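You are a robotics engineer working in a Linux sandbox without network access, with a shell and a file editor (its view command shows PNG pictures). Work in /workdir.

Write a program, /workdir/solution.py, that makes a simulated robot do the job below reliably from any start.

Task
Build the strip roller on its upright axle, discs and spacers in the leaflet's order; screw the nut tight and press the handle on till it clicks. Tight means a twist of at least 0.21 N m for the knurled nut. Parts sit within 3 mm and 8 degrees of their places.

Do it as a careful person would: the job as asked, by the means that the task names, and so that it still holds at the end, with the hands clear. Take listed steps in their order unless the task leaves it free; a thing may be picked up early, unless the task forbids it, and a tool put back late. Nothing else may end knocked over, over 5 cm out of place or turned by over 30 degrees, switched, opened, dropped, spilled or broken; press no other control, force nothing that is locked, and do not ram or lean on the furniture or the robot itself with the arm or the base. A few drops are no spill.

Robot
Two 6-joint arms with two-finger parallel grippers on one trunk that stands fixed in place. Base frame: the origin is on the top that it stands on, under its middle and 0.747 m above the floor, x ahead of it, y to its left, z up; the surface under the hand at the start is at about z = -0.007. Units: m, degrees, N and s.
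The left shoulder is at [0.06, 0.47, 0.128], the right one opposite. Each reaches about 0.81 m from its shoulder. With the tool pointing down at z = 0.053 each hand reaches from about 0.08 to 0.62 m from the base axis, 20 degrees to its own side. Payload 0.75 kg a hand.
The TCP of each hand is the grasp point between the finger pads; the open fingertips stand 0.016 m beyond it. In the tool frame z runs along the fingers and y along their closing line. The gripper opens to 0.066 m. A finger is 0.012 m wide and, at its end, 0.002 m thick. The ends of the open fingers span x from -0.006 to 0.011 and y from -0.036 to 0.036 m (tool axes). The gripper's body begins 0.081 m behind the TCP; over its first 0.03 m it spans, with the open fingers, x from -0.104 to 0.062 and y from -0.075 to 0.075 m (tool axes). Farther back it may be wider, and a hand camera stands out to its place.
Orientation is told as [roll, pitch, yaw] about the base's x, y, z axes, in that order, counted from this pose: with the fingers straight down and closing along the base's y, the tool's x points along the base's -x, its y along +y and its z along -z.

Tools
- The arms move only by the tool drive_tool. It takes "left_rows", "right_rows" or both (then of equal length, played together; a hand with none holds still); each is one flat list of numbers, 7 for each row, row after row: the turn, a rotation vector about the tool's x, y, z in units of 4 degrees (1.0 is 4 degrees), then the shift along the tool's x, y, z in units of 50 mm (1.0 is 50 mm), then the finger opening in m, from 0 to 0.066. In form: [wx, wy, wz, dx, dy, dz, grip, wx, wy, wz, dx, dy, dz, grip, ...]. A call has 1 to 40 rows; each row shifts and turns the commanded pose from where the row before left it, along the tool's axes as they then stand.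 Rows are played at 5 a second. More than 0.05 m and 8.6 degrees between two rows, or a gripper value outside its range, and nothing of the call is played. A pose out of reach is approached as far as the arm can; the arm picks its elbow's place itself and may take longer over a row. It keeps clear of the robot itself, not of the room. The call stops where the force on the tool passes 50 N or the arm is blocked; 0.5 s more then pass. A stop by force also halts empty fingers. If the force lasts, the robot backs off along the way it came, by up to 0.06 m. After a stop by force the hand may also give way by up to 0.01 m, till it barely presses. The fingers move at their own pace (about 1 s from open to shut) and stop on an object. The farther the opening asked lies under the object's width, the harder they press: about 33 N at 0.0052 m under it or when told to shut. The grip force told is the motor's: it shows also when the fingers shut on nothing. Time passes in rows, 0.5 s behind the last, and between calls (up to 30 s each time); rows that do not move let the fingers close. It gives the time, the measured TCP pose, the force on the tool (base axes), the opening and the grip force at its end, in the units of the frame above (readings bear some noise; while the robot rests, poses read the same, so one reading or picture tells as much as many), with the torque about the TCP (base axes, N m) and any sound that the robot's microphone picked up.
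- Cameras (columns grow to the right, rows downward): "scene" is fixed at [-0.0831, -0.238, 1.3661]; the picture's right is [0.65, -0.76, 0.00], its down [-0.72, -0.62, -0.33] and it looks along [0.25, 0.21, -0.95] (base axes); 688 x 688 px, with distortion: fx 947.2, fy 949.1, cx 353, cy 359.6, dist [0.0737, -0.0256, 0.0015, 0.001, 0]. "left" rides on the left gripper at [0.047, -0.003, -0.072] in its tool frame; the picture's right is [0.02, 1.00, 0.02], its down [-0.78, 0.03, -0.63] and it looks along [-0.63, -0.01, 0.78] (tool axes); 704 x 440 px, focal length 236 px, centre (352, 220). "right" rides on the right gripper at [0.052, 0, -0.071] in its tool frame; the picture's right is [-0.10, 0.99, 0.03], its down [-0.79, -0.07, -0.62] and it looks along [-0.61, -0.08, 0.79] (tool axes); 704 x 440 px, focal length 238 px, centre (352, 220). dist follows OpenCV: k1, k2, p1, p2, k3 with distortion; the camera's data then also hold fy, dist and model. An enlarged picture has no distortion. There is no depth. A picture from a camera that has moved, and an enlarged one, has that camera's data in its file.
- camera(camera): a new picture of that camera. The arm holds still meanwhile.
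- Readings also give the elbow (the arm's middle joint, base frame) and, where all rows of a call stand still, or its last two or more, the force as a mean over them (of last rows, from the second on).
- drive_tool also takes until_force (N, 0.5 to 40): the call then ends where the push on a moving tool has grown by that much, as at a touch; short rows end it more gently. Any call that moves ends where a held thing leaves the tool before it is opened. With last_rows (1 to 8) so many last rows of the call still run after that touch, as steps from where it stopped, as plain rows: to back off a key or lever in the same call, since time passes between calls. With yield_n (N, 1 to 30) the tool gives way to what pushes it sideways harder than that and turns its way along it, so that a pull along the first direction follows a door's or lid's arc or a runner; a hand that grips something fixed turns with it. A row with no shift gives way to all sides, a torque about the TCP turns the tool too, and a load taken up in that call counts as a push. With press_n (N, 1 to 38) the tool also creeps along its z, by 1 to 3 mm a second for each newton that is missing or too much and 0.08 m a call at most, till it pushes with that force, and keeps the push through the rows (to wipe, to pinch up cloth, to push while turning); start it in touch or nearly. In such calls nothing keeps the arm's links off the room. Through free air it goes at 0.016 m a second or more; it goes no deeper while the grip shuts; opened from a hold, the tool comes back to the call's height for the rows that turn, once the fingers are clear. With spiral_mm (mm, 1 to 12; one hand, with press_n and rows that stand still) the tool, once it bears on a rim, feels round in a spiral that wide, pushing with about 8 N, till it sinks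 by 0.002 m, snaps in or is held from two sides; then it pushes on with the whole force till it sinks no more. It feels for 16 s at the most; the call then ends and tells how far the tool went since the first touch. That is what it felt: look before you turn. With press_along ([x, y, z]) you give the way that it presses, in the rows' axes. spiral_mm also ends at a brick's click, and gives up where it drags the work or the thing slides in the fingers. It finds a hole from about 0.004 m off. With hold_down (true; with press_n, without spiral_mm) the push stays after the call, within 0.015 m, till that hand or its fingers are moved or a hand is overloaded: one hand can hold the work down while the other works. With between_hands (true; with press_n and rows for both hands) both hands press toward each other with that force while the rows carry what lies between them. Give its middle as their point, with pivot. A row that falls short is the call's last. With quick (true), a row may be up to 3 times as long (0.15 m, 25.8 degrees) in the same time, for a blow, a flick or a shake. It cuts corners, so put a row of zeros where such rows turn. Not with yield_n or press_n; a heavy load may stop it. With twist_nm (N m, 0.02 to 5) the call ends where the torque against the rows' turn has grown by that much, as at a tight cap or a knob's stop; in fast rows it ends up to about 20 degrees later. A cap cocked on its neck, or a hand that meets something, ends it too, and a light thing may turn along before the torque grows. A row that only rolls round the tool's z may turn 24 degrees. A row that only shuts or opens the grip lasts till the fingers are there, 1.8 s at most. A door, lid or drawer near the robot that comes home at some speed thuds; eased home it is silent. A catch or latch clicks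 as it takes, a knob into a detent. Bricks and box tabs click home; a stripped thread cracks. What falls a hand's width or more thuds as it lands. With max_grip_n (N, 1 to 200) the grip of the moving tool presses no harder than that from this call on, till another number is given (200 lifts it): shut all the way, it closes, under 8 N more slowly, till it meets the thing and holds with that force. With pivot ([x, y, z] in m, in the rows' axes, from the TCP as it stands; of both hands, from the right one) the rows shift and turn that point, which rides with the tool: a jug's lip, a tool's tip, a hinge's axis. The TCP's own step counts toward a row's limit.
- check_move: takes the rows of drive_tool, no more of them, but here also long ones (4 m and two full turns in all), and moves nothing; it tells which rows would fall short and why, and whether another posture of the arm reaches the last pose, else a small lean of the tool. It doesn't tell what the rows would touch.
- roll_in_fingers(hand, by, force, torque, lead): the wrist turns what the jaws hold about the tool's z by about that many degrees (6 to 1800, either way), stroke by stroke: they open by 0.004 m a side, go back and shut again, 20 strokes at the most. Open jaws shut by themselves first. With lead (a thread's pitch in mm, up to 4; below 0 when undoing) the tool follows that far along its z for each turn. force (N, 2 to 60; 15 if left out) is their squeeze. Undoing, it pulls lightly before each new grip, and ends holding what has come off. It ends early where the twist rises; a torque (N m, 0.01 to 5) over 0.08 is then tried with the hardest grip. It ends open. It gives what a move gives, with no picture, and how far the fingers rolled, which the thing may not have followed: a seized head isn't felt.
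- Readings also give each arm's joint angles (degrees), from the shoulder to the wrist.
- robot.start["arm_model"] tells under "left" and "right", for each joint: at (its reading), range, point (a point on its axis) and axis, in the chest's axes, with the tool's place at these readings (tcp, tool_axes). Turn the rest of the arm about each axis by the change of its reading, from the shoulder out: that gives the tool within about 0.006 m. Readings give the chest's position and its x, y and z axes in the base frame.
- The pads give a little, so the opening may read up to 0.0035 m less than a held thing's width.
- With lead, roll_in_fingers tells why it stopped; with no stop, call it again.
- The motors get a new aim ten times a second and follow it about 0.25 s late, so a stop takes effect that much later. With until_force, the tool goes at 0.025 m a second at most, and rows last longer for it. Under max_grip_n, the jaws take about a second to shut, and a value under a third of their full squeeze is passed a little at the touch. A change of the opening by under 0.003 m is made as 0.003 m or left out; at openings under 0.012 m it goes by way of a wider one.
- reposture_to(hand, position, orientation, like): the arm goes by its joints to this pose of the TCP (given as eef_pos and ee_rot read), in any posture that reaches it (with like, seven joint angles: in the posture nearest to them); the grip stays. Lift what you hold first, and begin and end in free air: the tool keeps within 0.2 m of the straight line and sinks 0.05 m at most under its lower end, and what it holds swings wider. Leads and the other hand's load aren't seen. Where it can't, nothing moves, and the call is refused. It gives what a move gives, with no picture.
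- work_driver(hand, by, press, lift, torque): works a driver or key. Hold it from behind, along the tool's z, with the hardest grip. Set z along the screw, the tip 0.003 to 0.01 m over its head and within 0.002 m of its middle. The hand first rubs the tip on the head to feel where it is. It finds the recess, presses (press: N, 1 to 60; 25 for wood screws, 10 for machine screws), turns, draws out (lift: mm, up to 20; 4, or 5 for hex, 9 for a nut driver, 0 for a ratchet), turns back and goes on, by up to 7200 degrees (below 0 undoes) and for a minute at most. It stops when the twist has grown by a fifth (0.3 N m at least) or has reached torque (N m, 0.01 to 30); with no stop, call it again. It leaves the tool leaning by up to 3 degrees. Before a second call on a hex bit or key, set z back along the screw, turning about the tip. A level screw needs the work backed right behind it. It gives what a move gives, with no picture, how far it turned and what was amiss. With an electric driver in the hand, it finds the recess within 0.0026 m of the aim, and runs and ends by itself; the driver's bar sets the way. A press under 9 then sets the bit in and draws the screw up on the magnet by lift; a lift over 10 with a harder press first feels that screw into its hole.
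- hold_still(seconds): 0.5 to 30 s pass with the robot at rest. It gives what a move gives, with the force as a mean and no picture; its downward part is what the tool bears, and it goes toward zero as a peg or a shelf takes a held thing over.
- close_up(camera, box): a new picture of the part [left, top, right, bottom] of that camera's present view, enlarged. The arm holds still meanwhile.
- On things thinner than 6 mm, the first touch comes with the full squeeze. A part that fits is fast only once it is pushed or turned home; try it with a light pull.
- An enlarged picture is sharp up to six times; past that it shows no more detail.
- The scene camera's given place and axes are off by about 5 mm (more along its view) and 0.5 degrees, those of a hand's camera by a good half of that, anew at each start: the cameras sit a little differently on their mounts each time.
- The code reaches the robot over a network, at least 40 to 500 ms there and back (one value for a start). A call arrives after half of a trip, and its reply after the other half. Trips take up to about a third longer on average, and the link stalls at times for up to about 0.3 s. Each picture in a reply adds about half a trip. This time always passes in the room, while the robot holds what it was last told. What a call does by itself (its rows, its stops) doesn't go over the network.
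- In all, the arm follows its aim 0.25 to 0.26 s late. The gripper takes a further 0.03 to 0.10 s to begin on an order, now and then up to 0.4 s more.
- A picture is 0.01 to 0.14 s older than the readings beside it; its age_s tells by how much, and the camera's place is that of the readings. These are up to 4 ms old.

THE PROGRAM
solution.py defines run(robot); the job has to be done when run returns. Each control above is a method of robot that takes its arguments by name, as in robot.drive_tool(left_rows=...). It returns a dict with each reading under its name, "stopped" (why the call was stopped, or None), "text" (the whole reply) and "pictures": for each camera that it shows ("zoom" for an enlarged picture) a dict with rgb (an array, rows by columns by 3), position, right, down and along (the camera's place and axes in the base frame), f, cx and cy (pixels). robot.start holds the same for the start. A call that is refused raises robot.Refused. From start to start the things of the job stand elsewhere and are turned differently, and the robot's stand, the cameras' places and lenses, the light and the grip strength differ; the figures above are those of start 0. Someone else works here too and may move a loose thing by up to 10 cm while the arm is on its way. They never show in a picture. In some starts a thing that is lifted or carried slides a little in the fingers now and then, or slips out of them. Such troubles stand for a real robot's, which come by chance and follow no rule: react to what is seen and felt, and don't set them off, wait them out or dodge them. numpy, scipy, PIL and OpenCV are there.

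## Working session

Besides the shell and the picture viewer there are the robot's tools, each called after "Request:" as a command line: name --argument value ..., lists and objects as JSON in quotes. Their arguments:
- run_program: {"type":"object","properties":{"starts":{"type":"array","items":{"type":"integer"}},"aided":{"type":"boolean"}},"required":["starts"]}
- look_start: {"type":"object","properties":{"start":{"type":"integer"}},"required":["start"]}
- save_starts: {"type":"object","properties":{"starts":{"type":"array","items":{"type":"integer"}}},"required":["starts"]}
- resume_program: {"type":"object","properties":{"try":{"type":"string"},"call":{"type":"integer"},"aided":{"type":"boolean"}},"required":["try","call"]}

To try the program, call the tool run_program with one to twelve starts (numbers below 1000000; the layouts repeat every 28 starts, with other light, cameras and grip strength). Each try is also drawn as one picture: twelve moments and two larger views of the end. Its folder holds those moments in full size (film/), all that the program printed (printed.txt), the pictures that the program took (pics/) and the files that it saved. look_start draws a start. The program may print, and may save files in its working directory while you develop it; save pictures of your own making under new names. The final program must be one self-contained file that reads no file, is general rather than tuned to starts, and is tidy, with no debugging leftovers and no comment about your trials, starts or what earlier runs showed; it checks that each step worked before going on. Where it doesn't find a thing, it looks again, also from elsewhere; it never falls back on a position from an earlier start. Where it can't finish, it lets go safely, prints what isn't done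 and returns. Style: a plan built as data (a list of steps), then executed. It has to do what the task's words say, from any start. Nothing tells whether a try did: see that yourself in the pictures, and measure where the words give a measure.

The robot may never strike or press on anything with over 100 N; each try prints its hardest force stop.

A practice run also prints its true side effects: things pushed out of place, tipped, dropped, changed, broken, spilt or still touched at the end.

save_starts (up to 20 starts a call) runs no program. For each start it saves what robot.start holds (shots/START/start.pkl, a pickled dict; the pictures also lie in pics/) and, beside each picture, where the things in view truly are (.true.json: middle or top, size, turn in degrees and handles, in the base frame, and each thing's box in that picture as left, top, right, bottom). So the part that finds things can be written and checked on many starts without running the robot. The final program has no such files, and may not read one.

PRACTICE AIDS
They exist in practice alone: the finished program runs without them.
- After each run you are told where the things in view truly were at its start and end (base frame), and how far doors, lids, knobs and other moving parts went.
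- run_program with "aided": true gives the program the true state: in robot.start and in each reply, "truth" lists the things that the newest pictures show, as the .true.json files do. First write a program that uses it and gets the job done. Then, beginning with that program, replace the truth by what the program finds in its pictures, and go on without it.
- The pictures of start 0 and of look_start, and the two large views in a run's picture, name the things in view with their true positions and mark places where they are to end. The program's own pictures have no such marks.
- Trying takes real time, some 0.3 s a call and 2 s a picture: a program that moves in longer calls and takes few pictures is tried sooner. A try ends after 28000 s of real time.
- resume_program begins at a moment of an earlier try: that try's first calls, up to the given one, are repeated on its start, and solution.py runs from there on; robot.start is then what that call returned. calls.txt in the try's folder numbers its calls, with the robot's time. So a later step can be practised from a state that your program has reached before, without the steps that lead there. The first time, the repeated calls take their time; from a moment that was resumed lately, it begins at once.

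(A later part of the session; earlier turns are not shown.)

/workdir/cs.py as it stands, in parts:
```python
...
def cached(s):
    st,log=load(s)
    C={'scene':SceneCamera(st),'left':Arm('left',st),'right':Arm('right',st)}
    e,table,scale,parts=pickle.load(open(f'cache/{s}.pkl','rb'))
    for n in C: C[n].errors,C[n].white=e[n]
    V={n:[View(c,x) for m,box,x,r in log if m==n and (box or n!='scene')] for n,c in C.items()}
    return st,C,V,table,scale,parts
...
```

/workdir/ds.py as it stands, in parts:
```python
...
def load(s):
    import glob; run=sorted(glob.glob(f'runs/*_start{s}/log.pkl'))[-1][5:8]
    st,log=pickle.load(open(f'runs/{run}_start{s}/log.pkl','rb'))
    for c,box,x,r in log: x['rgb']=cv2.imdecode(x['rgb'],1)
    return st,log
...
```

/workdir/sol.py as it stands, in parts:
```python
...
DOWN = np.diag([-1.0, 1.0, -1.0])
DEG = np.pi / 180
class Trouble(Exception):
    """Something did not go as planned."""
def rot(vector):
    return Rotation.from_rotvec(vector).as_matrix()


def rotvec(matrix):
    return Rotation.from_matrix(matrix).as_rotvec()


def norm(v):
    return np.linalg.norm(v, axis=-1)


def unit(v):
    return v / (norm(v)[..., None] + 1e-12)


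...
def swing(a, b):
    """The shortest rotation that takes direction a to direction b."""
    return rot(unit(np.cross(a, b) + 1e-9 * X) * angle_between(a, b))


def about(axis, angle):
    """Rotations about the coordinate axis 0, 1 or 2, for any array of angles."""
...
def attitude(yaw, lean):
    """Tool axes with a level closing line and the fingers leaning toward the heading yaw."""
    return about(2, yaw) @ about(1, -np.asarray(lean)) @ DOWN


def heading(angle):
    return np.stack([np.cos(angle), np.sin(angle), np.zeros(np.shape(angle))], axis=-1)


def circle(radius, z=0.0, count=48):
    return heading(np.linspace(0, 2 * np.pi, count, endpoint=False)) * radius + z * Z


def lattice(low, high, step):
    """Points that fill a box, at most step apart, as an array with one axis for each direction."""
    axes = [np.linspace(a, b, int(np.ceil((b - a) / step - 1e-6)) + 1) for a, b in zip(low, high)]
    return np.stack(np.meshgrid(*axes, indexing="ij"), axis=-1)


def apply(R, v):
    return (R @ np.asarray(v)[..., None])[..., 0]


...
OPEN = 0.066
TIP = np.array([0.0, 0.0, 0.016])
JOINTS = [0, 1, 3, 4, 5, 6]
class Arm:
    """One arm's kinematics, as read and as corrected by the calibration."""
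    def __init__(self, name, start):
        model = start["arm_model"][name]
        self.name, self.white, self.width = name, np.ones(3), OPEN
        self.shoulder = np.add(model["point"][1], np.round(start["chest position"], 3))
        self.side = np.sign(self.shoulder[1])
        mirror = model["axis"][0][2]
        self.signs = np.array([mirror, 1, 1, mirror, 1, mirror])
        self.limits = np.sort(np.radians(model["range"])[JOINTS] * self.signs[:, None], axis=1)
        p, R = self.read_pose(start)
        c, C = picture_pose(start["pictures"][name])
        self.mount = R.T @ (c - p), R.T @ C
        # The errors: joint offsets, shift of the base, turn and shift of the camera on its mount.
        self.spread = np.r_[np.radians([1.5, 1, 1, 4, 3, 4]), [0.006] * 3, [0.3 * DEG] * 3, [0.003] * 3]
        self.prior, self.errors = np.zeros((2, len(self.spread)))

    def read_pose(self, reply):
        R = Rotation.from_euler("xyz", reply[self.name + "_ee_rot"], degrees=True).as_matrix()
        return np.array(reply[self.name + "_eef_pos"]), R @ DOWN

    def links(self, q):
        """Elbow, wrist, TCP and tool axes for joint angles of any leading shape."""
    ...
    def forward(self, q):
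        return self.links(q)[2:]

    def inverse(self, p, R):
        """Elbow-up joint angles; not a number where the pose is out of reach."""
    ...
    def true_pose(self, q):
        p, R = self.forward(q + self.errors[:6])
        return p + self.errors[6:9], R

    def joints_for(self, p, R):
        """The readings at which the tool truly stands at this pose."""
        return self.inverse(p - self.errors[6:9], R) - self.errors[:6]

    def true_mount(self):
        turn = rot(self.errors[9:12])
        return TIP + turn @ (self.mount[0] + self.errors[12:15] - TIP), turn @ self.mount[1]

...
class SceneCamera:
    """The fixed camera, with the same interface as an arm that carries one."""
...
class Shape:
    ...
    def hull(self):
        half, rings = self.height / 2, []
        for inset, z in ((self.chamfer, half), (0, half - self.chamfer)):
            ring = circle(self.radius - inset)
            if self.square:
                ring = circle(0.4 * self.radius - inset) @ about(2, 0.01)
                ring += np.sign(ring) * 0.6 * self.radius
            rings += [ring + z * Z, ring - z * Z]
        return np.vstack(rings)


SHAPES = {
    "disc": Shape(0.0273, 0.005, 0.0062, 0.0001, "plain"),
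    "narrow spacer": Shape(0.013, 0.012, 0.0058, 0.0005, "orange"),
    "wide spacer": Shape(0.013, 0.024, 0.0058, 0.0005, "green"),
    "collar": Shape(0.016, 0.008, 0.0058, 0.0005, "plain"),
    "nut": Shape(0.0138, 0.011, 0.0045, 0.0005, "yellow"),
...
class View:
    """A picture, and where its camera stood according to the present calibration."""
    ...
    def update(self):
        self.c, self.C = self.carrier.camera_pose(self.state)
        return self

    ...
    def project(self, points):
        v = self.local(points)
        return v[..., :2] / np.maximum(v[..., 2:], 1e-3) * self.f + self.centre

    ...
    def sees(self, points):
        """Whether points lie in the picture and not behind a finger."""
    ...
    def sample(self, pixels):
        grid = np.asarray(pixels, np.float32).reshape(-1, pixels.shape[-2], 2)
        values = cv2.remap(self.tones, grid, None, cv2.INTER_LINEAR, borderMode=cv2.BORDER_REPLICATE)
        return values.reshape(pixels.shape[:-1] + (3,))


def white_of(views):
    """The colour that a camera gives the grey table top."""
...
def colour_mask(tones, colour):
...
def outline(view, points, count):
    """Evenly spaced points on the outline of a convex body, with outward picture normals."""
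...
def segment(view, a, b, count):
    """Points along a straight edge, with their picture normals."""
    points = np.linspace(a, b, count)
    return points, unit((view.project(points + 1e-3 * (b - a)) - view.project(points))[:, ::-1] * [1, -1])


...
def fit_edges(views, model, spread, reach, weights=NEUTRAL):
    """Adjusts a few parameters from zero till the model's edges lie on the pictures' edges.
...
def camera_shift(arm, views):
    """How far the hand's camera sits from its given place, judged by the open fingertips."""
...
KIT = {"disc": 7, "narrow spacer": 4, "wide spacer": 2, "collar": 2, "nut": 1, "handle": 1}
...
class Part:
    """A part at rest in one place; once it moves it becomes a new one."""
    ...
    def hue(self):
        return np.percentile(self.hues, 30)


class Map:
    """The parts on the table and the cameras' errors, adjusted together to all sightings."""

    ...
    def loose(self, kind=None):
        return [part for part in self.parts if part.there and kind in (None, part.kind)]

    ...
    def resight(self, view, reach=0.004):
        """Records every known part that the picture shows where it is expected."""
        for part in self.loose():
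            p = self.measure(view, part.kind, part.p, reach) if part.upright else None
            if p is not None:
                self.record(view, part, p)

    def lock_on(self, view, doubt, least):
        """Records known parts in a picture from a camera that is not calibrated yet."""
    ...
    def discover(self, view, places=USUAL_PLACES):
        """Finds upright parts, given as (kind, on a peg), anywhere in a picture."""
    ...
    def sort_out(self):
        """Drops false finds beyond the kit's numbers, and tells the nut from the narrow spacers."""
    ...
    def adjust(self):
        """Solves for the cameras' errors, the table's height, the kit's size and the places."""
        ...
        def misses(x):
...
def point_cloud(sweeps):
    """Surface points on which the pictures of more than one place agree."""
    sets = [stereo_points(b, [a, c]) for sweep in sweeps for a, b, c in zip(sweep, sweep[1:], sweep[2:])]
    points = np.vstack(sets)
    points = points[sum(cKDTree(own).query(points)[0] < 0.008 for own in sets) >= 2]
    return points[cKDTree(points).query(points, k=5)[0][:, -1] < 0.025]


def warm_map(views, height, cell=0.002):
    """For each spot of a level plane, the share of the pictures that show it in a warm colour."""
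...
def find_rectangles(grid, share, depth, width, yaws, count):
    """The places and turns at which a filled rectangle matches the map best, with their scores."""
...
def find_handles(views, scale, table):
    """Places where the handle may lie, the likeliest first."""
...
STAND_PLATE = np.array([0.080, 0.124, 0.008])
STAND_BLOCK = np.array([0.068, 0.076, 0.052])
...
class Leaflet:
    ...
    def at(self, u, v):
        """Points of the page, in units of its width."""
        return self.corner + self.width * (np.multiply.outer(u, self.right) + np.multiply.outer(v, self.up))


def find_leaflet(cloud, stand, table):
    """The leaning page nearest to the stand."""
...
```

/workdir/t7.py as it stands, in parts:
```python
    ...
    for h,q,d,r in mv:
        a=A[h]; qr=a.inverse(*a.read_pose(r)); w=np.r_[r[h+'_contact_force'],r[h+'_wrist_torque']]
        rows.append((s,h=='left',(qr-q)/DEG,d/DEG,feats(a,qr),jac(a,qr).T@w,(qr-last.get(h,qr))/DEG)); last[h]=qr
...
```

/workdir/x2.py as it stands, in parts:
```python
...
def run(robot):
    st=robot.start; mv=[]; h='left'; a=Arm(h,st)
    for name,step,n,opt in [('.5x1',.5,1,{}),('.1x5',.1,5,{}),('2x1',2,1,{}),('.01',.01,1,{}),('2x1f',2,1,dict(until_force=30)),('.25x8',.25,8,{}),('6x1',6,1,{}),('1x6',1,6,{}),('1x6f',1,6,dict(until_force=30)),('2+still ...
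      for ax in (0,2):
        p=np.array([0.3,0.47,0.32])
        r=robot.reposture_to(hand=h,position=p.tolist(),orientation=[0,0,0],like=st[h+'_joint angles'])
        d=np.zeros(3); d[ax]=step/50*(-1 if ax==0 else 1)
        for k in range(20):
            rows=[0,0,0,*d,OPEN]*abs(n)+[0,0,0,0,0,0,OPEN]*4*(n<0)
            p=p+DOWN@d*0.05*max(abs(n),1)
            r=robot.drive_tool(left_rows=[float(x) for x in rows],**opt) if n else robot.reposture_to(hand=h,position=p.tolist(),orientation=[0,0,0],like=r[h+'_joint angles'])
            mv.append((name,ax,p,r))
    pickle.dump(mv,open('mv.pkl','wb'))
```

View /workdir/v/a.png

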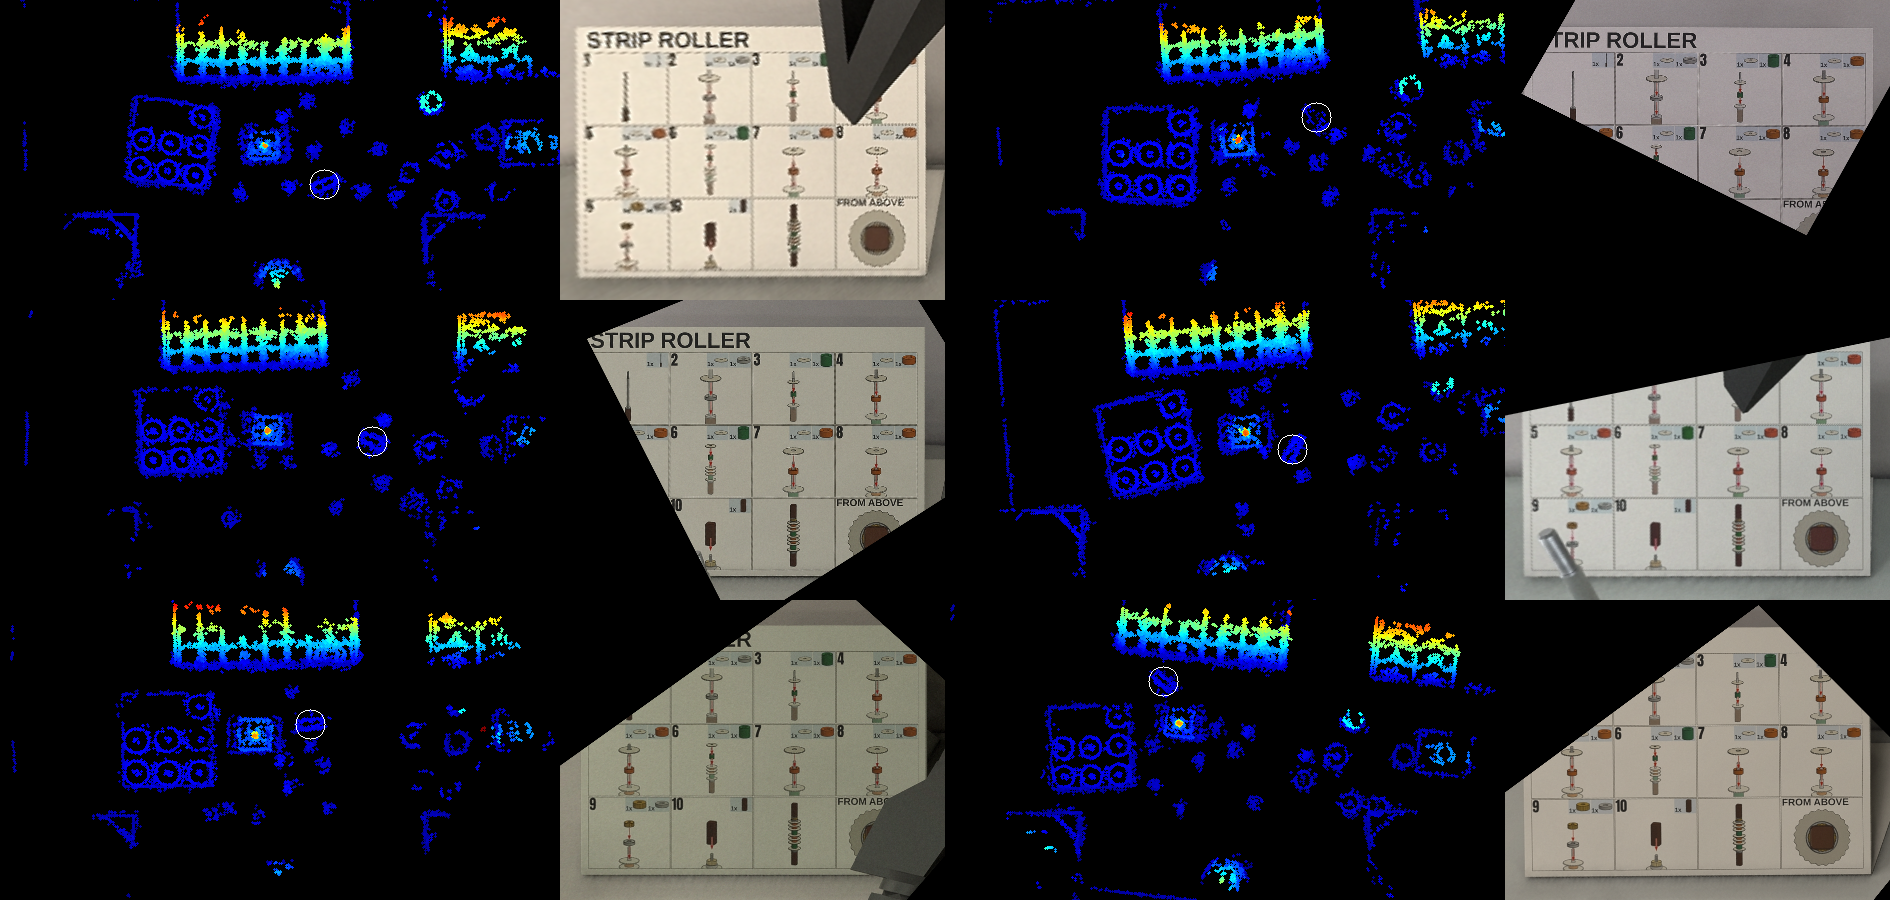

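```bash
cd /workdir && cat >> src/p4_room.py <<'E'


PAGE_HEIGHT = 0.73
SPACER_ICONS = [(0.713, 0.625), (0.95, 0.625), (0.24, 0.42), (0.477, 0.42), (0.713, 0.42), (0.95, 0.42)]


def read_spacers(leaflet, views):
    """The spacers of the leaflet's frames 3 to 8, each None if its icon cannot be made out."""
    across, upward = np.meshgrid(np.linspace(-0.05, 0.05, 30), np.linspace(-0.04, 0.04, 24))
    spacers = []
    for u, v in SPACER_ICONS:
        patch = leaflet.at(u + across, v + upward)
        tones = [1.3 * view.sample(view.project(patch)) for view in views if view.sees(patch).all()]
        votes = {kind: sum(0.04 < colour_mask(t, SHAPES[kind].colour).mean() < 0.4 for t in tones)
                 for kind in ("narrow spacer", "wide spacer")}
        spacers.append(max(votes, key=votes.get) if max(votes.values()) > 2 * min(votes.values()) else None)
    return spacers


FLANGE_HEIGHT, SHAFT_LENGTH, THREAD_LENGTH = 0.076, 0.146, 0.034
FLANGE_RADIUS, SHAFT_RADIUS, THREAD_RADIUS = 0.015, 0.005, 0.004


class Axle:
    """The line from the middle of the axle's flange to its tip, and the parts stacked on it."""

    def __init__(self, stand, yaw, scale):
        self.stand, self.yaw, self.scale = stand, yaw, scale
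        self.foot = stand + scale * FLANGE_HEIGHT * Z
        self.tip = self.foot + scale * (SHAFT_LENGTH + THREAD_LENGTH) * Z
        self.stack, self.filled = [], 0.0

    @property
    def up(self):
        return unit(self.tip - self.foot)

    @property
    def axes(self):
        return swing(Z, self.up) @ about(2, self.yaw)

    def seat(self, kind):
        """Where the middle of the next part belongs."""
        return self.foot + (self.filled + self.scale * SHAPES[kind].height / 2) * self.up

    def fit(self, views, reach):
        """Moves the line to where the pictures show it; gives the share of edges found."""
        length, s = norm(self.tip - self.foot), self.scale
        shoulder = length - s * THREAD_LENGTH

        def body(view):
            side = unit(np.cross(self.tip - view.c, Z))
            lines = [(r * k * side + a * Z, r * k * side + b * Z, count) for k in (-s, s) for r, a, b, count in
                     ((SHAFT_RADIUS, self.filled + 0.004, shoulder - 0.004, 40),
                      (THREAD_RADIUS, max(shoulder, self.filled) + 0.004, length - 0.003, 20)) if b > a]
            ends = [np.vstack([circle(s * THREAD_RADIUS - 0.0005, length), circle(s * THREAD_RADIUS, length - 0.0005),
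                               circle(s * THREAD_RADIUS, length - 0.003)])]
            if not self.stack:
                ends.append(np.vstack([circle(s * FLANGE_RADIUS), circle(s * FLANGE_RADIUS, -0.004 * s)]))
            return lines, ends

        def placed(points, x):
            share = points[:, 2:] / length
            foot, tip = self.foot + np.r_[x[:2], x[4]], self.tip + np.r_[x[:2] + x[2:4], x[4] + x[5]]
            return points * [1, 1, 0] + foot * (1 - share) + tip * share

        def model(view, x):
            lines, ends = body(view)
            pieces = [segment(view, *placed(np.array([a, b]), x), count) for a, b, count in lines]
            pieces += [outline(view, placed(end, x), 40) for end in ends]
            points, normals = pieces[len(lines)]
            cap = normals @ unit(view.project(self.tip + 0.01 * Z) - view.project(self.tip)) > 0.2
            pieces[len(lines)] = points[cap], normals[cap]
            points, normals = map(np.vstack, zip(*pieces))
            heights = np.outer(points[:, 2] - self.foot[2], Z)
            return lambda y: points + placed(heights, y) - placed(heights, x), normals

        x, support = fit_edges(views, model, [reach] * 5 + [0.0001 if self.stack else reach], reach)
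        if support > 0.5:
            self.foot, self.tip = placed(np.outer([0, length], Z), x)
        return support

    def points(self):
        """Points on the axle and on what it carries."""
        rods = [(self.scale * SHAFT_RADIUS, 0.0, norm(self.tip - self.foot)), (0.018, -0.025, 0.0)]
        rods += [(self.scale * SHAPES[kind].radius * (1.4 if SHAPES[kind].square else 1.0), low, high)
                 for kind, low, high in self.stack]
        return np.vstack([circle(radius, 0.0, int(900 * radius) + 2) + self.foot + height * self.up
                          for radius, low, high in rods for height in lattice([low], [high], 0.006)])

    def stand_points(self):
        boxes = [lattice(size * [-0.5, -0.5, 0], size * [0.5, 0.5, 1], 0.006) for size in (STAND_PLATE, STAND_BLOCK)]
        return np.vstack([box.reshape(-1, 3) for box in boxes]) @ about(2, self.yaw).T + self.stand
E
cat > src/p5_motion.py <<'E'


# ----------------------------------------------------------------------------- moving a hand

SAG = np.radians([0, 1.5, 2.1, 1.8, 2.1, 0])  # how far each joint hangs, per metre of lever
FRICTION = np.radians([0.28, 0.45, 0.38, 0.16, 0.14, 0.25])  # how far each joint trails its aim


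class Hand(Arm):
    """Drives one arm through joint readings, making up for its sag and friction."""

    def __init__(self, robot, name):
        super().__init__(name, robot.start)
        self.robot, self.opening, self.load = robot, OPEN, None
        self.lead = np.zeros(6)  # how far the aim is ahead of each joint, sag aside
        self.note(robot.start)

    def note(self, reply):
        self.q = self.inverse(*self.read_pose(reply))
        if np.isnan(self.q).any():
            self.q = self.signs * np.radians(reply[self.name + "_joint angles"])[JOINTS]
        self.width = reply[self.name + "_width"]
        self.force = np.array(reply[self.name + "_contact_force"])
        self.torque = np.array(reply[self.name + "_wrist_torque"])
        self.text = reply["text"]

    @property
    def pose(self):
        return self.true_pose(self.q)

    def allows(self, q):
        """Whether joint readings are within range, with neither elbow nor wrist quite straight."""
        inside = np.all((q > self.limits[:, 0] + 3 * DEG) & (q < self.limits[:, 1] - 3 * DEG), axis=-1)
        return inside & (q[..., 2] > 34 * DEG) & (q[..., 4] > 15 * DEG) & (np.abs(q[..., 3]) < 140 * DEG)

    def posture(self, bearing, radius, height, lean, roll=0.0, tilt=0.0):
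        """Joint readings for a pose given from the shoulder; bearings count toward the other arm."""
        yaw = -self.side * np.asarray(bearing)
        p = self.shoulder * [1, 1, 0] + heading(yaw) * np.asarray(radius)[..., None] + np.multiply.outer(height, Z)
        R = about(2, yaw) @ about(0, self.side * tilt) @ about(1, -lean) @ about(2, self.side * roll) @ DOWN
        return self.inverse(p, R)

    def sag(self, q):
        q = np.asarray(q)[..., None, :]
        return SAG * (self.forward(q)[0] - self.forward(q + 1e-5 * np.eye(6))[0])[..., 2] / 1e-5

    def play(self, rows, **options):
        for first in range(0, len(rows), 40):
            flat = np.c_[rows, np.full(len(rows), self.opening)][first:first + 40].ravel().tolist()
            reply = self.robot.drive_tool(**{self.name + "_rows": flat}, **options)
            self.note(reply)
            if reply["stopped"]:
                self.lead = np.zeros(6)
                raise Trouble(f"the {self.name} hand was stopped: {reply['stopped']}")

    def follow(self, path, speed=1.0, touching=False):
        """Moves through joint readings. While touching, the aim is kept however far the arm trails."""
        path = np.vstack([self.q, path])
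        if np.isnan(path).any():
            raise Trouble(f"a pose is out of the {self.name} hand's reach")
        lengths = self.rows_through(path)
        lengths = np.max([norm(lengths[:, :3]) / 1.5, norm(lengths[:, 3:]) / 0.65,
                          np.abs(np.diff(path, axis=0)).max(axis=1) / (7 * DEG)], axis=0) / speed
        along = np.r_[0, np.cumsum(lengths + 1e-9)]
        k = np.arange(int(along[-1]) + 3 if along[-1] > 0.2 else 1) + 0.5
        paces = np.r_[0, np.cumsum(np.minimum(np.minimum(k, k[::-1]) / 2, 1))]
        path = np.array([np.interp(paces / paces[-1] * along[-1], along, joint) for joint in path.T]).T
        leads = [self.lead]
        for step in np.diff(path, axis=0):
            leads.append(np.clip(leads[-1] + 15 * step, -FRICTION, FRICTION))
        aims = path - self.sag(path) + leads
        self.play(self.rows_through(aims))
        self.lead = aims[-1] + self.sag(self.q) - self.q
        if not touching:
            moved = np.abs(self.q - path[0]) > 0.07 * DEG
            self.lead = np.where(moved, leads[-1], np.clip(self.lead, -FRICTION, FRICTION))
            if norm(self.forward(self.q)[0] - self.forward(path[-1])[0]) > 0.03:
                raise Trouble(f"the {self.name} hand did not get where it was sent")

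    def rows_through(self, path):
        p, R = self.forward(path)
        back = np.swapaxes(R[:-1], 1, 2)
        return np.c_[rotvec(back @ R[1:]) / (4 * DEG), apply(back, np.diff(p, axis=0)) / 0.05]

    def move(self, p, R, speed=0.4, touching=False):
        """Moves the tool on a straight line."""
        start, turn = self.pose
        share = np.linspace(0, 1, 21)[1:, None]
        path = self.joints_for(start + share * (p - start), rot(share * rotvec(R @ turn.T)) @ turn)
        self.follow(path, speed, touching)

    def settle(self, p, R, tolerance):
        """Moves to a pose in free air, and again till it is within tolerance along x, y and z."""
        for _ in range(8):
            if norm((self.pose[0] - p) / tolerance) < 1 and norm(rotvec(self.pose[1] @ R.T)) < 0.8 * DEG:
                break
            self.move(p, R)

    def grip(self, opening, **options):
        self.opening = float(np.clip(opening, 0, OPEN))
        self.play(np.zeros((2, 6)), **options)

    def look(self, points=None):
        return take_picture(self.robot, self, self.q, points)


def take_picture(robot, carrier, state, points=None):
    """A new picture, enlarged to just hold the points if any are given."""
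    if points is None:
        return View(carrier, robot.camera(camera=carrier.name)["pictures"][carrier.name])
    whole = View(carrier, robot.start["pictures"][carrier.name])
    whole.state = state
    pixels = np.clip(whole.update().project(points), 0, whole.size)
    size = whole.size * np.clip(np.max(np.ptp(pixels, axis=0) / whole.size), 1 / 6, 1)
    low = np.clip((pixels.min(axis=0) + pixels.max(axis=0) - size) / 2, 0, whole.size - size)
    box = [int(round(edge)) for edge in (*low, *(low + size))]
    return View(carrier, robot.close_up(camera=carrier.name, box=box)["pictures"]["zoom"])


def around(point, radius):
    return point + radius * unit(lattice([-1] * 3, [1] * 3, 1).reshape(-1, 3))


# ----------------------------------------------------------------------------- keeping clear

def hand_spheres(width):
    """Spheres (x, y, z, radius) that cover the gripper, in tool axes."""
    back = np.array([0, 0.007, 0.016, 0.028, 0.043, 0.062, 0.082])
    radius = 0.005 + 0.23 * back
    fingers = [np.c_[np.full(7, 0.003), side * (width / 2 + radius - 0.002), 0.012 - back, radius] for side in (-1, 1)]
    rail = [[x, y, -0.098, 0.022] for x in (-0.015, 0.012) for y in np.linspace(-0.058, 0.058, 5)]
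    cameras = [[-0.083, 0, -0.108, 0.029], [-0.05, 0, -0.115, 0.018], [0.054, 0, -0.08, 0.015]]
    return np.vstack(fingers + [rail, cameras, [[0, 0, z, 0.04] for z in (-0.135, -0.17, -0.2)]])


class Obstacles:
    """Points on everything that a hand has to keep clear of, above the table."""

    AMPLE = 0.035

    def __init__(self, points, table):
        self.tree, self.table = cKDTree(points, compact_nodes=False, balanced_tree=False), table

    def distance(self, points, limit=0.08):
        return np.minimum(self.tree.query(points, distance_upper_bound=limit)[0], limit)

    def clearance(self, hand, q, fine=False, width=None):
        """The least gap around hand, load and forearm; negative where the arm cannot be.

        In fine work the fingers may come down to the table, and their gaps count threefold.
        """
        valid = hand.allows(q)
        spheres = hand_spheres(hand.width if width is None else width)
        if hand.load is not None and not fine:
            spheres = np.vstack([spheres, np.insert(hand.load.points(), 3, 0.002, axis=1)])
        elbow, wrist, p, R = hand.links(q[valid])
        forearm = wrist[:, None] + np.linspace(0.15, 1, 6)[:, None] * (elbow - wrist)[:, None]
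        centres = np.concatenate([p[:, None] + spheres[:, :3] @ np.swapaxes(R, 1, 2), forearm], axis=1)
        radii = np.r_[spheres[:, 3], np.full(6, 0.04)]
        exact = fine & (radii < 0.012)
        gaps = np.minimum(self.distance(centres), np.where(exact, 1.0, centres[..., 2] - self.table)) - radii
        least = np.full(valid.shape, -1.0)
        least[valid] = np.minimum(np.min(gaps * np.where(exact, 3, 1), axis=1), self.AMPLE)
        return least

    def route(self, hand, goal):
        """Joint readings that lead to the goal with as much room as there is."""
        ends = np.array([hand.q, goal])
        p, R = hand.true_pose(ends)
        inward = unit((hand.shoulder - p) * [1, 1, 0])
        near = [hand.joints_for(p + up * Z - back * R[..., 2] + home * inward, R)
                for up in (0, 0.05, 0.12, 0.22) for back in (0, 0.06) for home in (0, 0.08)][1:]
        rng = np.random.default_rng(0)
        bearings = np.sort(-hand.side * ends[:, 0]) + [-0.3, 0.3]
        far = hand.posture(*rng.uniform([bearings[0], 0.2, 0.12, 0], [bearings[1], 0.55, 0.44, 1.1], (160, 4)).T)
        far[:, 5] = rng.choice([*ends[:, 5], ends[:, 5].mean(), 0], len(far))
        nodes = np.vstack(near + [far])
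        nodes = np.vstack([ends, nodes[self.clearance(hand, nodes) > 0.012]])
        at_ends = np.maximum(self.clearance(hand, ends), -0.02)

        def passable(a, b, room):
            path = np.linspace(a, b, int(np.abs(b - a).max() / (1.5 * DEG)) + 3)
            away = norm(hand.true_pose(path)[0][:, None] - p) + 0.03 * norm(path[:, None] - ends)
            needed = np.minimum(np.min(at_ends + 0.15 * away, axis=1) - 0.004, room)
            return np.all((self.clearance(hand, path) >= needed) | (away[:, 0] < 0.015))

        for room in (0.03, 0.02, 0.01):
            lengths = norm((nodes[:, None] - nodes) * [1, 1, 1, 0.4, 0.4, 0.2]) + 0.05
            for _ in range(300):
                before = dijkstra(lengths, indices=0, return_predecessors=True)[1]
                if before[1] < 0:
                    break
                stops = [1]
                while stops[0] != 0:
                    stops.insert(0, before[stops[0]])
                blocked = [(a, b) for a, b in zip(stops, stops[1:]) if not passable(nodes[a], nodes[b], room)]
                if not blocked:
                    return np.vstack([np.linspace(nodes[a], nodes[b], 40) for a, b in zip(stops, stops[1:])])
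                for a, b in blocked:
                    lengths[a, b] = lengths[b, a] = 0
        raise Trouble(f"there is no free way for the {hand.name} hand")
E
cat > src/p6_job.py <<'E'


# ----------------------------------------------------------------------------- getting to know the table

PARK = (-5 * DEG, 0.27, 0.35, 0.0)
SWEEPS = [[(bearing * DEG, 0.28, 0.35, -2 * DEG) for bearing in range(-10, 96, 15)],
          [(bearing * DEG, 0.31, 0.38, 22 * DEG) for bearing in range(88, -12, -14)]]
TWISTED = [(30 * DEG, 0.30, 0.35, -5 * DEG, -50 * DEG, -25 * DEG), (70 * DEG, 0.30, 0.35, 0.0, 70 * DEG, 25 * DEG)]


class Workplace:
    """The two hands, what they know of the table, and how they get about and look at things."""

    def __init__(self, robot):
        self.robot = robot
        self.scene = SceneCamera(robot.start)
        self.hands = [Hand(robot, name) for name in ("left", "right")]
        self.map = Map([self.scene] + self.hands)
        self.rng = np.random.default_rng(0)
        self.fixtures = self.axle = self.leaflet = self.active = None
        self.views = []

    def obstacles(self, without=None, axle=True):
        points = [self.fixtures] + [part.points(self.map.scale) for part in self.map.loose() if part is not without]
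        return Obstacles(np.vstack(points + [self.axle.points()] * axle), self.map.table)

    def travel(self, hand, goal):
        """Takes a hand to given joint readings, after parking the other one."""
        if self.active not in (None, hand):
            self.park()
        self.active = hand
        hand.follow(self.obstacles().route(hand, goal), speed=0.7 if hand.load else 1.0)

    def park(self):
        if self.active is not None:
            self.travel(self.active, self.active.posture(*PARK))
            self.active = None

    def scene_views(self):
        size = np.array(self.robot.start["pictures"]["scene"]["rgb"].shape[1::-1])
        corners = [np.array([i, j]) * 0.31 for i in range(3) for j in range(3)]
        boxes = [np.r_[size * corner, size * (corner + 0.38)].astype(int).tolist() for corner in corners]
        return [View(self.scene, self.robot.close_up(camera="scene", box=box)["pictures"]["zoom"]) for box in boxes]

    def survey(self):
        """Looks the table over from above everything on it, and maps what is there."""
        def visit(hand, postures, look=True):
            for posture in postures:
                hand.follow(np.linspace(hand.q, hand.posture(*posture), 40))
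                yield hand.look() if look else None

        for hand in self.hands:
            list(visit(hand, [(-hand.side * hand.q[0], *PARK[1:]), PARK], look=False))
        own, sweeps = {self.scene: self.scene_views()}, []
        for hand in self.hands:
            sweeps += [list(visit(hand, postures)) for postures in SWEEPS]
            own[hand] = sweeps[-2] + sweeps[-1] + list(visit(hand, TWISTED + [PARK]))
        for carrier, views in own.items():
            carrier.white = white_of(views)
            self.views += views
        self.calibrate(own)
        self.find_fixtures(sweeps)

    def calibrate(self, own):
        for view in own[self.scene]:
            self.map.discover(view)
        self.map.adjust()
        for hand in self.hands:
            shift, support = camera_shift(hand, own[hand])
            if support > 0.5:
                hand.prior[12:], hand.errors[12:], hand.spread[12:] = shift, shift, 0.0004
            for doubt, least in ((5 * DEG, 4), (1.5 * DEG, 3)):
                for view in own[hand]:
                    self.map.lock_on(view.update(), doubt, least)
                self.map.adjust()
            self.map.scale_doubt = 0.04
            for view in own[hand]:
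                self.map.discover(view.update())
            self.map.adjust()
        self.map.sort_out()
        for view in self.views:
            self.map.resight(view.update())
        self.map.adjust()
        for view in self.views:
            view.update()

    def find_fixtures(self, sweeps):
        """Finds the stand, the handle and the leaflet, and notes all that is to stay where it is."""
        table, scale = self.map.table, self.map.scale
        stands = find_rectangles(*warm_map(self.views, table + STAND_PLATE[2]), *STAND_PLATE[:2],
                                 np.arange(-90, 90, 1.5) * DEG, 1)
        if not stands or stands[0][2] < 0.4:
            raise Trouble("the axle's stand is not to be seen")
        self.axle = Axle(np.r_[stands[0][0][:2], table], stands[0][1], scale)
        self.map.parts += [Part("handle", p, R) for p, R in find_handles(self.views, scale, table)[:1]]
        cloud = point_cloud(sweeps)
        self.leaflet = find_leaflet(cloud, self.axle.stand, table)
        foreign = (cloud[:, 2] > table - 0.008) & (cloud[:, 2] < 0.3)
        foreign &= cKDTree(self.axle.stand_points()[:, :2]).query(cloud[:, :2])[0] > 0.012
        for part in self.map.parts:
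            foreign &= cKDTree(part.points(scale)).query(cloud)[0] > 0.016
        columns = [np.c_[cloud[foreign, :2], np.maximum(cloud[foreign, 2] - drop, table)] for drop in np.arange(0, 0.3, 0.01)]
        page = self.leaflet.at(*lattice([-0.01, 0], [1.01, PAGE_HEIGHT], 0.02).reshape(-1, 2).T)
        pegs = [part.p + circle(0.005, z, 5) for part in self.map.parts if part.on_peg for z in (-0.005, 0.004, 0.012)]
        trunk = [circle(0.06 if z < 0.09 else 0.04, z, 24) for z in np.arange(0, 0.6, 0.015)]
        self.fixtures = np.vstack([np.unique(np.round(np.vstack(columns) / 0.005), axis=0) * 0.005,
                                   page, self.axle.stand_points(), *pegs, *trunk])

    def viewpoint(self, hand, target, distance, merit, size=0.03):
        """The best joint readings from which a hand's camera sees the target, and their merit."""
        count = 600
        bearing = np.arctan2(*(target - hand.shoulder)[1::-1])
        yaw, lean, tilt = self.rng.uniform([bearing - 2.8, -0.6, -0.5], [bearing + 2.8, 1.1, 0.5], (count, 3)).T
        R = about(2, yaw) @ about(0, tilt) @ attitude(0.0, lean)
        camera = hand.true_mount()[0]
        sight = R @ unit(TIP + 0.015 * X - camera)
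        q = hand.joints_for(target - distance * sight - R @ camera, R)
        obstacles = self.obstacles()
        line = target - sight[:, None] * np.linspace(size, distance, 12)[:, None]
        good = (obstacles.clearance(hand, q) > 0.025) & (obstacles.distance(line).min(axis=1) > 0.008)
        scores = np.where(good, merit(sight, q), -np.inf)
        return q[scores.argmax()], scores.max()
E
python3 - <<'E'
s=open('src/p3_map.py').read()
s=s.replace('''        return np.percentile(self.hues, 30)
''','''        return np.percentile(self.hues, 30)

    def points(self, scale):
        return scale * SHAPES[self.kind].surface @ self.R.T + self.p
''')
open('src/p3_map.py','w').write(s)
s=open('src/p2_vision.py').read()
s=s.replace('''        return np.vstack(rings)
''','''        return np.vstack(rings)

    @cached_property
    def surface(self):
        rim, half = self.hull[96:144:2] * [1, 1, 0], self.height / 2
        return np.vstack([rim + z * Z for z in lattice([-half], [half], 0.008)] + [rim[::2] / 2 + half * Z])
''')
open('src/p2_vision.py','w').write(s)
E
cat > dbg.py <<'E'

import pickle, time, traceback
np.set_printoptions(precision=1,suppress=True,linewidth=200)
LOG=open('log.txt','w') if __name__!='soldbg' else None; SNAP=[]; CALLS=[0,0.0]
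def say(*a): print('%d %.0fs'%tuple(CALLS),*[round(float(x),2) if isinstance(x,(float,np.floating)) else x for x in a],file=LOG,flush=True)
def snap(tag,view,**k):
    pic=dict(view.picture); pic['rgb']=cv2.imencode('.png',pic['rgb'])[1]
    with open('snap.pkl','ab') as f: pickle.dump(dict(tag=tag,call=CALLS[0],cam=view.carrier.name,errors=view.carrier.errors.copy(),white=view.carrier.white,width=view.width,pic=pic,**k),f)
class Rec:
    def __init__(s,r): s.r=r; s.start=r.start; s.Refused=r.Refused; pickle.dump(dict(r.start),open('start.pkl','wb'))
    def __getattr__(s,n):
        def f(**k):
            r=getattr(s.r,n)(**k); CALLS[0]+=1; CALLS[1]=r.get('clock',CALLS[1])
            extra=[l for l in r['text'].split('\n') if l and not l.startswith(('left_','right_','chest','clock','left joints','right joints','truth'))]
            if n not in('camera','close_up') and (extra or r['stopped']): say(n,r['stopped'],extra)
            if 'truth' in r: s.truth=r['truth']
            return r
        return f
E
cat > x3.py <<'E'

def run(robot):
    robot=Rec(robot); w=Workplace(robot); w.survey(); M=w.map
    say('parts',len(M.parts),M.scale,M.table*1e3,read_spacers(w.leaflet,w.views))
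    np.save('fix.npy',w.fixtures)
    for hand in w.hands:
        for kind in KIT:
          for k in range(2):
            part=min(M.loose(kind),key=lambda p:abs(norm(p.p-hand.shoulder)-0.42))
            d=[-Z,unit(part.p-hand.shoulder)-0.5*Z][k] if kind!='handle' else part.R[:,2]*(2*k-1)-0.6*Z
            q,sc=w.viewpoint(hand,part.p,0.17,lambda s,q:s@d,0.05)
            if sc<-9: say('noview',hand.name,kind); continue
            w.travel(hand,q); v=hand.look(around(part.p,0.045 if kind in('disc','handle') else 0.028)); snap('part',v,kind=kind,p=part.p,R=part.R,scale=M.scale); M.resight(v)
            v=hand.look(); M.resight(v)
        for z in (0.0,0.09,0.17):
          for a in (-0.7,0.7):
            t=w.axle.foot+z*Z; d=about(2,a)@unit(t-hand.shoulder)-0.4*Z
            q,sc=w.viewpoint(hand,t,0.18,lambda s,q:s@d)
            if sc<-9: say('noview',hand.name,z); continue
            w.travel(hand,q); v=hand.look(around(t,0.11 if z==0.09 else 0.045)); snap('axle',v,foot=w.axle.foot,tip=w.axle.tip,stand=w.axle.stand,yaw=w.axle.yaw,scale=M.scale)
            v=hand.look(); M.resight(v)
        M.adjust(); say(np.percentile(norm(M.misses[:,:3]),[50,90,99]),M.scale,M.table*1e3)
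    w.park()
    pickle.dump(dict(parts=[(p.kind,p.p,p.on_peg) for p in M.parts],S=[(id(k),M.parts.index(p),c.name,row) for (k,p),(c,row) in M.sightings.items() if p in M.parts],C={c.name:(c.errors,c.prior,c.spread) for c in M.carriers},table=M.table,scale=M.scale),open('map.pkl','wb'))
E
cat > build.sh <<'E'
#!/bin/sh
cd /workdir && cat src/p*.py | grep -v '#DBG$' > sol.py && cat src/p*.py dbg.py $1 > solution.py && python3 -m py_compile solution.py sol.py
E
./build.sh x3.py
cat > fake.py <<'E'
from cs import *
st,log=load(31)
class Fake:
    start=st
    def __init__(s):
        s.A={h:Arm(h,st) for h in('left','right')}; s.P={h:a.read_pose(st) for h,a in s.A.items()}
    def drive_tool(s,**k):
        r=dict(st,stopped=None)
        for h in s.A:
            p,R=s.P[h]
            for row in np.reshape(k.get(h+'_rows',[]),(-1,7)):
                assert norm(row[:3])*4<8.6 and norm(row[3:6])<1,row
                p=p+R@row[3:6]*0.05; R=R@rot(row[:3]*4*DEG)
            s.P[h]=p,R; r[h+'_eef_pos']=p; r[h+'_ee_rot']=Rotation.from_matrix(R@DOWN).as_euler('xyz',degrees=True)
        return r
w=Workplace(Fake())
_,C,V,table,scale,parts=cached(31)
w.views=sum(V.values(),[]); w.map.table,w.map.scale=table,scale; w.map.parts=[Part(k,p,on_peg=g) for k,p,g,n in parts]; sw=[]
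for h in('left','right'):
    R=[v for v in V[h] if v.f<300]; sw+=[R[:8],R[8:17]]
w.find_fixtures(sw); print(read_spacers(w.leaflet,w.views),len(w.fixtures))
for hand in w.hands:
    for P in [PARK]+SWEEPS[0][:1]+SWEEPS[1][:1]+TWISTED+[PARK]:
        q=hand.posture(*P); print(q/DEG,hand.allows(q)); hand.follow(np.linspace(hand.q,q,40))
for hand in w.hands:
    for part in w.map.parts[::2]:
        t=time.time(); q,sc=w.viewpoint(hand,part.p,0.17,lambda s,q:s@-Z,0.05); t1=time.time()
        if sc>-9: w.travel(hand,q)
        print(hand.name,part.kind,'%.2f %.2f %.2f'%(sc,t1-t,time.time()-t1))
print(w.axle.fit([v for v in w.views if v.sees(w.axle.tip)],0.004),w.axle.foot,w.axle.tip)
E
python3 fake.py
```

```text
['wide spacer', 'narrow spacer', 'narrow spacer', 'wide spacer', 'narrow spacer', 'narrow spacer'] 39239
[  5.   -12.48  79.74   0.   112.74  -0.  ] True
[ 10.    -9.3   76.56   0.   114.74   0.  ] True
[-88.   -17.54  81.18   0.    94.36   0.  ] True
[-15.16  -2.68  73.23 -26.04 118.8   55.12] True
[-85.72  -5.92  76.76  26.43 113.93 -75.85] True
[  5.   -12.48  79.74   0.   112.74  -0.  ] True
[ -5.   -12.48  79.74   0.   112.74   0.  ] True
[-10.    -9.3   76.56  -0.   114.74  -0.  ] True
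[ 88.   -17.54  81.18  -0.    94.36  -0.  ] True
[ 15.16  -2.68  73.23  26.04 118.8  -55.12] True
[ 85.72  -5.92  76.76 -26.43 113.93  75.85] True
[ -5.   -12.48  79.74   0.   112.74   0.  ] True
left wide spacer 1.00 0.03 0.06
left narrow spacer 1.00 0.03 0.03
left narrow spacer 0.98 0.01 0.11
left disc 1.00 0.02 0.02
left disc 1.00 0.02 0.01
left disc 1.00 0.03 0.01
left wide spacer 1.00 0.03 0.01
left collar 0.56 0.01 0.11
left handle 1.00 0.02 0.04
right wide spacer 1.00 0.03 0.09
right narrow spacer 1.00 0.02 0.01
right narrow spacer 1.00 0.02 0.01
right disc -inf 0.01 0.00
right disc 0.39 0.01 0.05
right disc 0.58 0.02 0.01
right wide spacer 1.00 0.03 0.13
right collar 1.00 0.03 0.01
right handle 1.00 0.03 0.01
0.7194457778787523 [0.34 0.04 0.07] [0.34 0.04 0.23]
```

Request:
run_program --starts '[33,35,52]' --aided true

```text
start 33: the program ran to its end; ended at 343 s after 191 calls; force stops 0; side effects: none; picture: runs/011_start33/film.png
truly, at the start (base frame, m): end collar middle [0.354, -0.325, -0.002], turned -87.0 degrees; fluted disc middle [0.253, 0.133, 0.014], turned 120.0 degrees; wide spacer middle [0.404, -0.112, 0.006], turned 77.0 degrees; fluted disc middle [0.239, 0.207, 0.014], turned -93.0 degrees; narrow spacer middle [0.059, -0.201, 0.0], turned 132.0 degrees; fluted disc middle [0.222, 0.279, 0.014], turned 108.0 degrees; narrow spacer middle [0.178, -0.018, 0.0], turned 143.0 degrees; fluted disc middle [0.329, 0.148, 0.014], turned 104.0 degrees; wide spacer middle [0.449, -0.108, 0.006], turned -119.0 degrees; fluted disc middle [0.313, 0.223, 0.014], turned -62.0 degrees; narrow spacer middle [0.429, -0.02, 0.0], turned -150.0 degrees; fluted disc middle [0.299, 0.294, 0.014], turned -49.0 degrees;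 narrow spacer middle [0.527, -0.246, 0.0], turned -9.0 degrees; fluted disc middle [0.405, 0.166, 0.014], turned -79.0 degrees; end collar middle [0.48, -0.013, -0.002], turned 34.0 degrees; knurled nut middle [0.262, -0.186, -0.001], turned -140.0 degrees
truly, at the end (base frame, m): end collar middle [0.354, -0.325, -0.002], turned -87.0 degrees; fluted disc middle [0.253, 0.133, 0.014], turned 120.0 degrees; wide spacer middle [0.404, -0.112, 0.006], turned 77.0 degrees; fluted disc middle [0.239, 0.207, 0.014], turned -93.0 degrees; narrow spacer middle [0.059, -0.201, 0.0], turned 132.0 degrees; fluted disc middle [0.222, 0.279, 0.014], turned 108.0 degrees; narrow spacer middle [0.178, -0.018, 0.0], turned 143.0 degrees; fluted disc middle [0.329, 0.148, 0.014], turned 104.0 degrees; wide spacer middle [0.449, -0.108, 0.006], turned -119.0 degrees; fluted disc middle [0.313, 0.223, 0.014], turned -62.0 degrees; narrow spacer middle [0.429, -0.02, 0.0], turned -150.0 degrees; fluted disc middle [0.299, 0.294, 0.014], turned -49.0 degrees; narrow spacer middle [0.527, -0.246, 0.0], turned -9.0 degrees; fluted disc middle [0.405, 0.166, 0.014], turned -79.0 degrees; end collar middle [0.48, -0.013, -0.002], turned 34.0 degrees; knurled nut middle [0.262, -0.186, -0.001], turned -140.0 degrees

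start 35: the program ran to its end; ended at 380 s after 199 calls; force stops 0; side effects: none; picture: runs/011_start35/film.png
truly, at the start (base frame, m): end collar middle [0.15, 0.129, -0.002], turned 24.0 degrees; fluted disc middle [0.3, 0.178, 0.014], turned -94.0 degrees; wide spacer middle [0.396, -0.256, 0.006], turned -82.0 degrees; fluted disc middle [0.297, 0.248, 0.014], turned 115.0 degrees; narrow spacer middle [0.346, 0.12, 0.0], turned -121.0 degrees; fluted disc middle [0.294, 0.32, 0.014], turned 80.0 degrees; narrow spacer middle [0.295, -0.016, 0.0], turned -162.0 degrees; fluted disc middle [0.371, 0.181, 0.014], turned -79.0 degrees; wide spacer middle [0.323, -0.115, 0.006], turned -171.0 degrees; fluted disc middle [0.37, 0.252, 0.014], turned -80.0 degrees; narrow spacer middle [0.177, -0.135, 0.0], turned -30.0 degrees; fluted disc middle [0.367, 0.32, 0.014], turned -71.0 degrees; narrow spacer middle [0.241, -0.251, 0.0], turned -13.0 degrees; fluted disc middle [0.446, 0.184, 0.014], turned 96.0 degrees; end collar middle [0.298, 0.057, -0.002], turned 5.0 degrees; knurled nut middle [0.502, -0.168, 0.0], turned -162.0 degrees
truly, at the end (base frame, m): end collar middle [0.15, 0.129, -0.002], turned 24.0 degrees; fluted disc middle [0.3, 0.178, 0.014], turned -94.0 degrees; wide spacer middle [0.396, -0.256, 0.006], turned -82.0 degrees; fluted disc middle [0.297, 0.248, 0.014], turned 115.0 degrees; narrow spacer middle [0.346, 0.12, 0.0], turned -121.0 degrees; fluted disc middle [0.294, 0.32, 0.014], turned 80.0 degrees; narrow spacer middle [0.295, -0.016, 0.0], turned -162.0 degrees; fluted disc middle [0.371, 0.181, 0.014], turned -79.0 degrees; wide spacer middle [0.323, -0.115, 0.006], turned -171.0 degrees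; fluted disc middle [0.37, 0.252, 0.014], turned -80.0 degrees; narrow spacer middle [0.177, -0.135, 0.0], turned -30.0 degrees; fluted disc middle [0.367, 0.32, 0.014], turned -71.0 degrees; narrow spacer middle [0.241, -0.251, 0.0], turned -13.0 degrees; fluted disc middle [0.446, 0.184, 0.014], turned 96.0 degrees; end collar middle [0.298, 0.057, -0.002], turned 5.0 degrees; knurled nut middle [0.502, -0.168, 0.0], turned -162.0 degrees

start 52: the program ran to its end; ended at 436 s after 201 calls; force stops 0; side effects: none; picture: runs/011_start52/film.png
truly, at the start (base frame, m): end collar middle [0.164, 0.058, -0.002], turned 57.0 degrees; fluted disc middle [0.274, 0.197, 0.015], turned -63.0 degrees; wide spacer middle [0.304, -0.003, 0.007], turned -102.0 degrees; fluted disc middle [0.273, 0.277, 0.015], turned 55.0 degrees; narrow spacer middle [0.184, -0.122, 0.0], turned 103.0 degrees; fluted disc middle [0.274, 0.356, 0.015], turned 70.0 degrees; narrow spacer middle [0.476, -0.032, 0.0], turned -16.0 degrees; fluted disc middle [0.359, 0.198, 0.015], turned -103.0 degrees; wide spacer middle [0.237, -0.021, 0.007], turned 0.0 degrees; fluted disc middle [0.357, 0.278, 0.015], turned -106.0 degrees; narrow spacer middle [0.186, 0.123, 0.0], turned -53.0 degrees; fluted disc middle [0.354, 0.356, 0.015], turned 101.0 degrees; narrow spacer middle [0.343, -0.079, 0.0], turned -159.0 degrees; fluted disc middle [0.439, 0.198, 0.015], turned 103.0 degrees; end collar middle [0.292, -0.111, -0.002], turned 43.0 degrees; knurled nut middle [0.172, 0.173, 0.0], turned 121.0 degrees
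truly, at the end (base frame, m): end collar middle [0.164, 0.058, -0.002], turned 57.0 degrees; fluted disc middle [0.274, 0.197, 0.015], turned -63.0 degrees; wide spacer middle [0.304, -0.003, 0.007], turned -102.0 degrees; fluted disc middle [0.273, 0.277, 0.015], turned 55.0 degrees; fluted disc middle [0.274, 0.356, 0.015], turned 70.0 degrees; narrow spacer middle [0.476, -0.032, 0.0], turned -16.0 degrees; fluted disc middle [0.359, 0.198, 0.015], turned -103.0 degrees; wide spacer middle [0.237, -0.021, 0.007], turned 0.0 degrees; fluted disc middle [0.357, 0.278, 0.015], turned -106.0 degrees; narrow spacer middle [0.186, 0.123, 0.0], turned -53.0 degrees; fluted disc middle [0.354, 0.356, 0.015], turned 101.0 degrees; narrow spacer middle [0.343, -0.079, 0.0], turned -159.0 degrees; fluted disc middle [0.439, 0.198, 0.015], turned 103.0 degrees; end collar middle [0.292, -0.111, -0.002], turned 43.0 degrees; knurled nut middle [0.172, 0.173, 0.0], turned 121.0 degrees; roller handle middle [0.394, -0.078, 0.007], turned 96.0 degrees
```

```bash
cd /workdir && tail -n 20 runs/011*/log.txt | cut -c1-200
```

```text
==> runs/011_start33/log.txt <==
89 98s parts 17 1.0 -6.65 ['wide spacer', 'narrow spacer', 'narrow spacer', 'wide spacer', 'narrow spacer', 'narrow spacer']
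101 147s noview left wide spacer
116 181s noview left handle
116 181s noview left handle
134 222s [1.  2.4 3.9] 0.99 -5.17
170 298s drive_tool None ["right hand out of reach, approached as far as the arm can: row 37 (row 37: the arm would meet the robot's body; short by 0.003 m and 3.0 degrees)"]
190 337s [1.3 3.4 7.6] 0.99 -5.23

==> runs/011_start35/log.txt <==
89 105s parts 17 0.93 -1.72 ['wide spacer', 'narrow spacer', 'narrow spacer', 'wide spacer', 'narrow spacer', 'narrow spacer']
143 245s [0.6 1.8 5.8] 0.93 -2.25
198 374s [0.7 1.7 4.9] 0.93 -2.5

==> runs/011_start52/log.txt <==
89 123s parts 17 1.04 -5.31 ['wide spacer', 'narrow spacer', 'narrow spacer', 'wide spacer', 'narrow spacer', 'narrow spacer']
144 288s [0.7 1.6 3.4] 1.04 -4.14
200 429s [0.9 2.5 5.2] 1.04 -3.96
```

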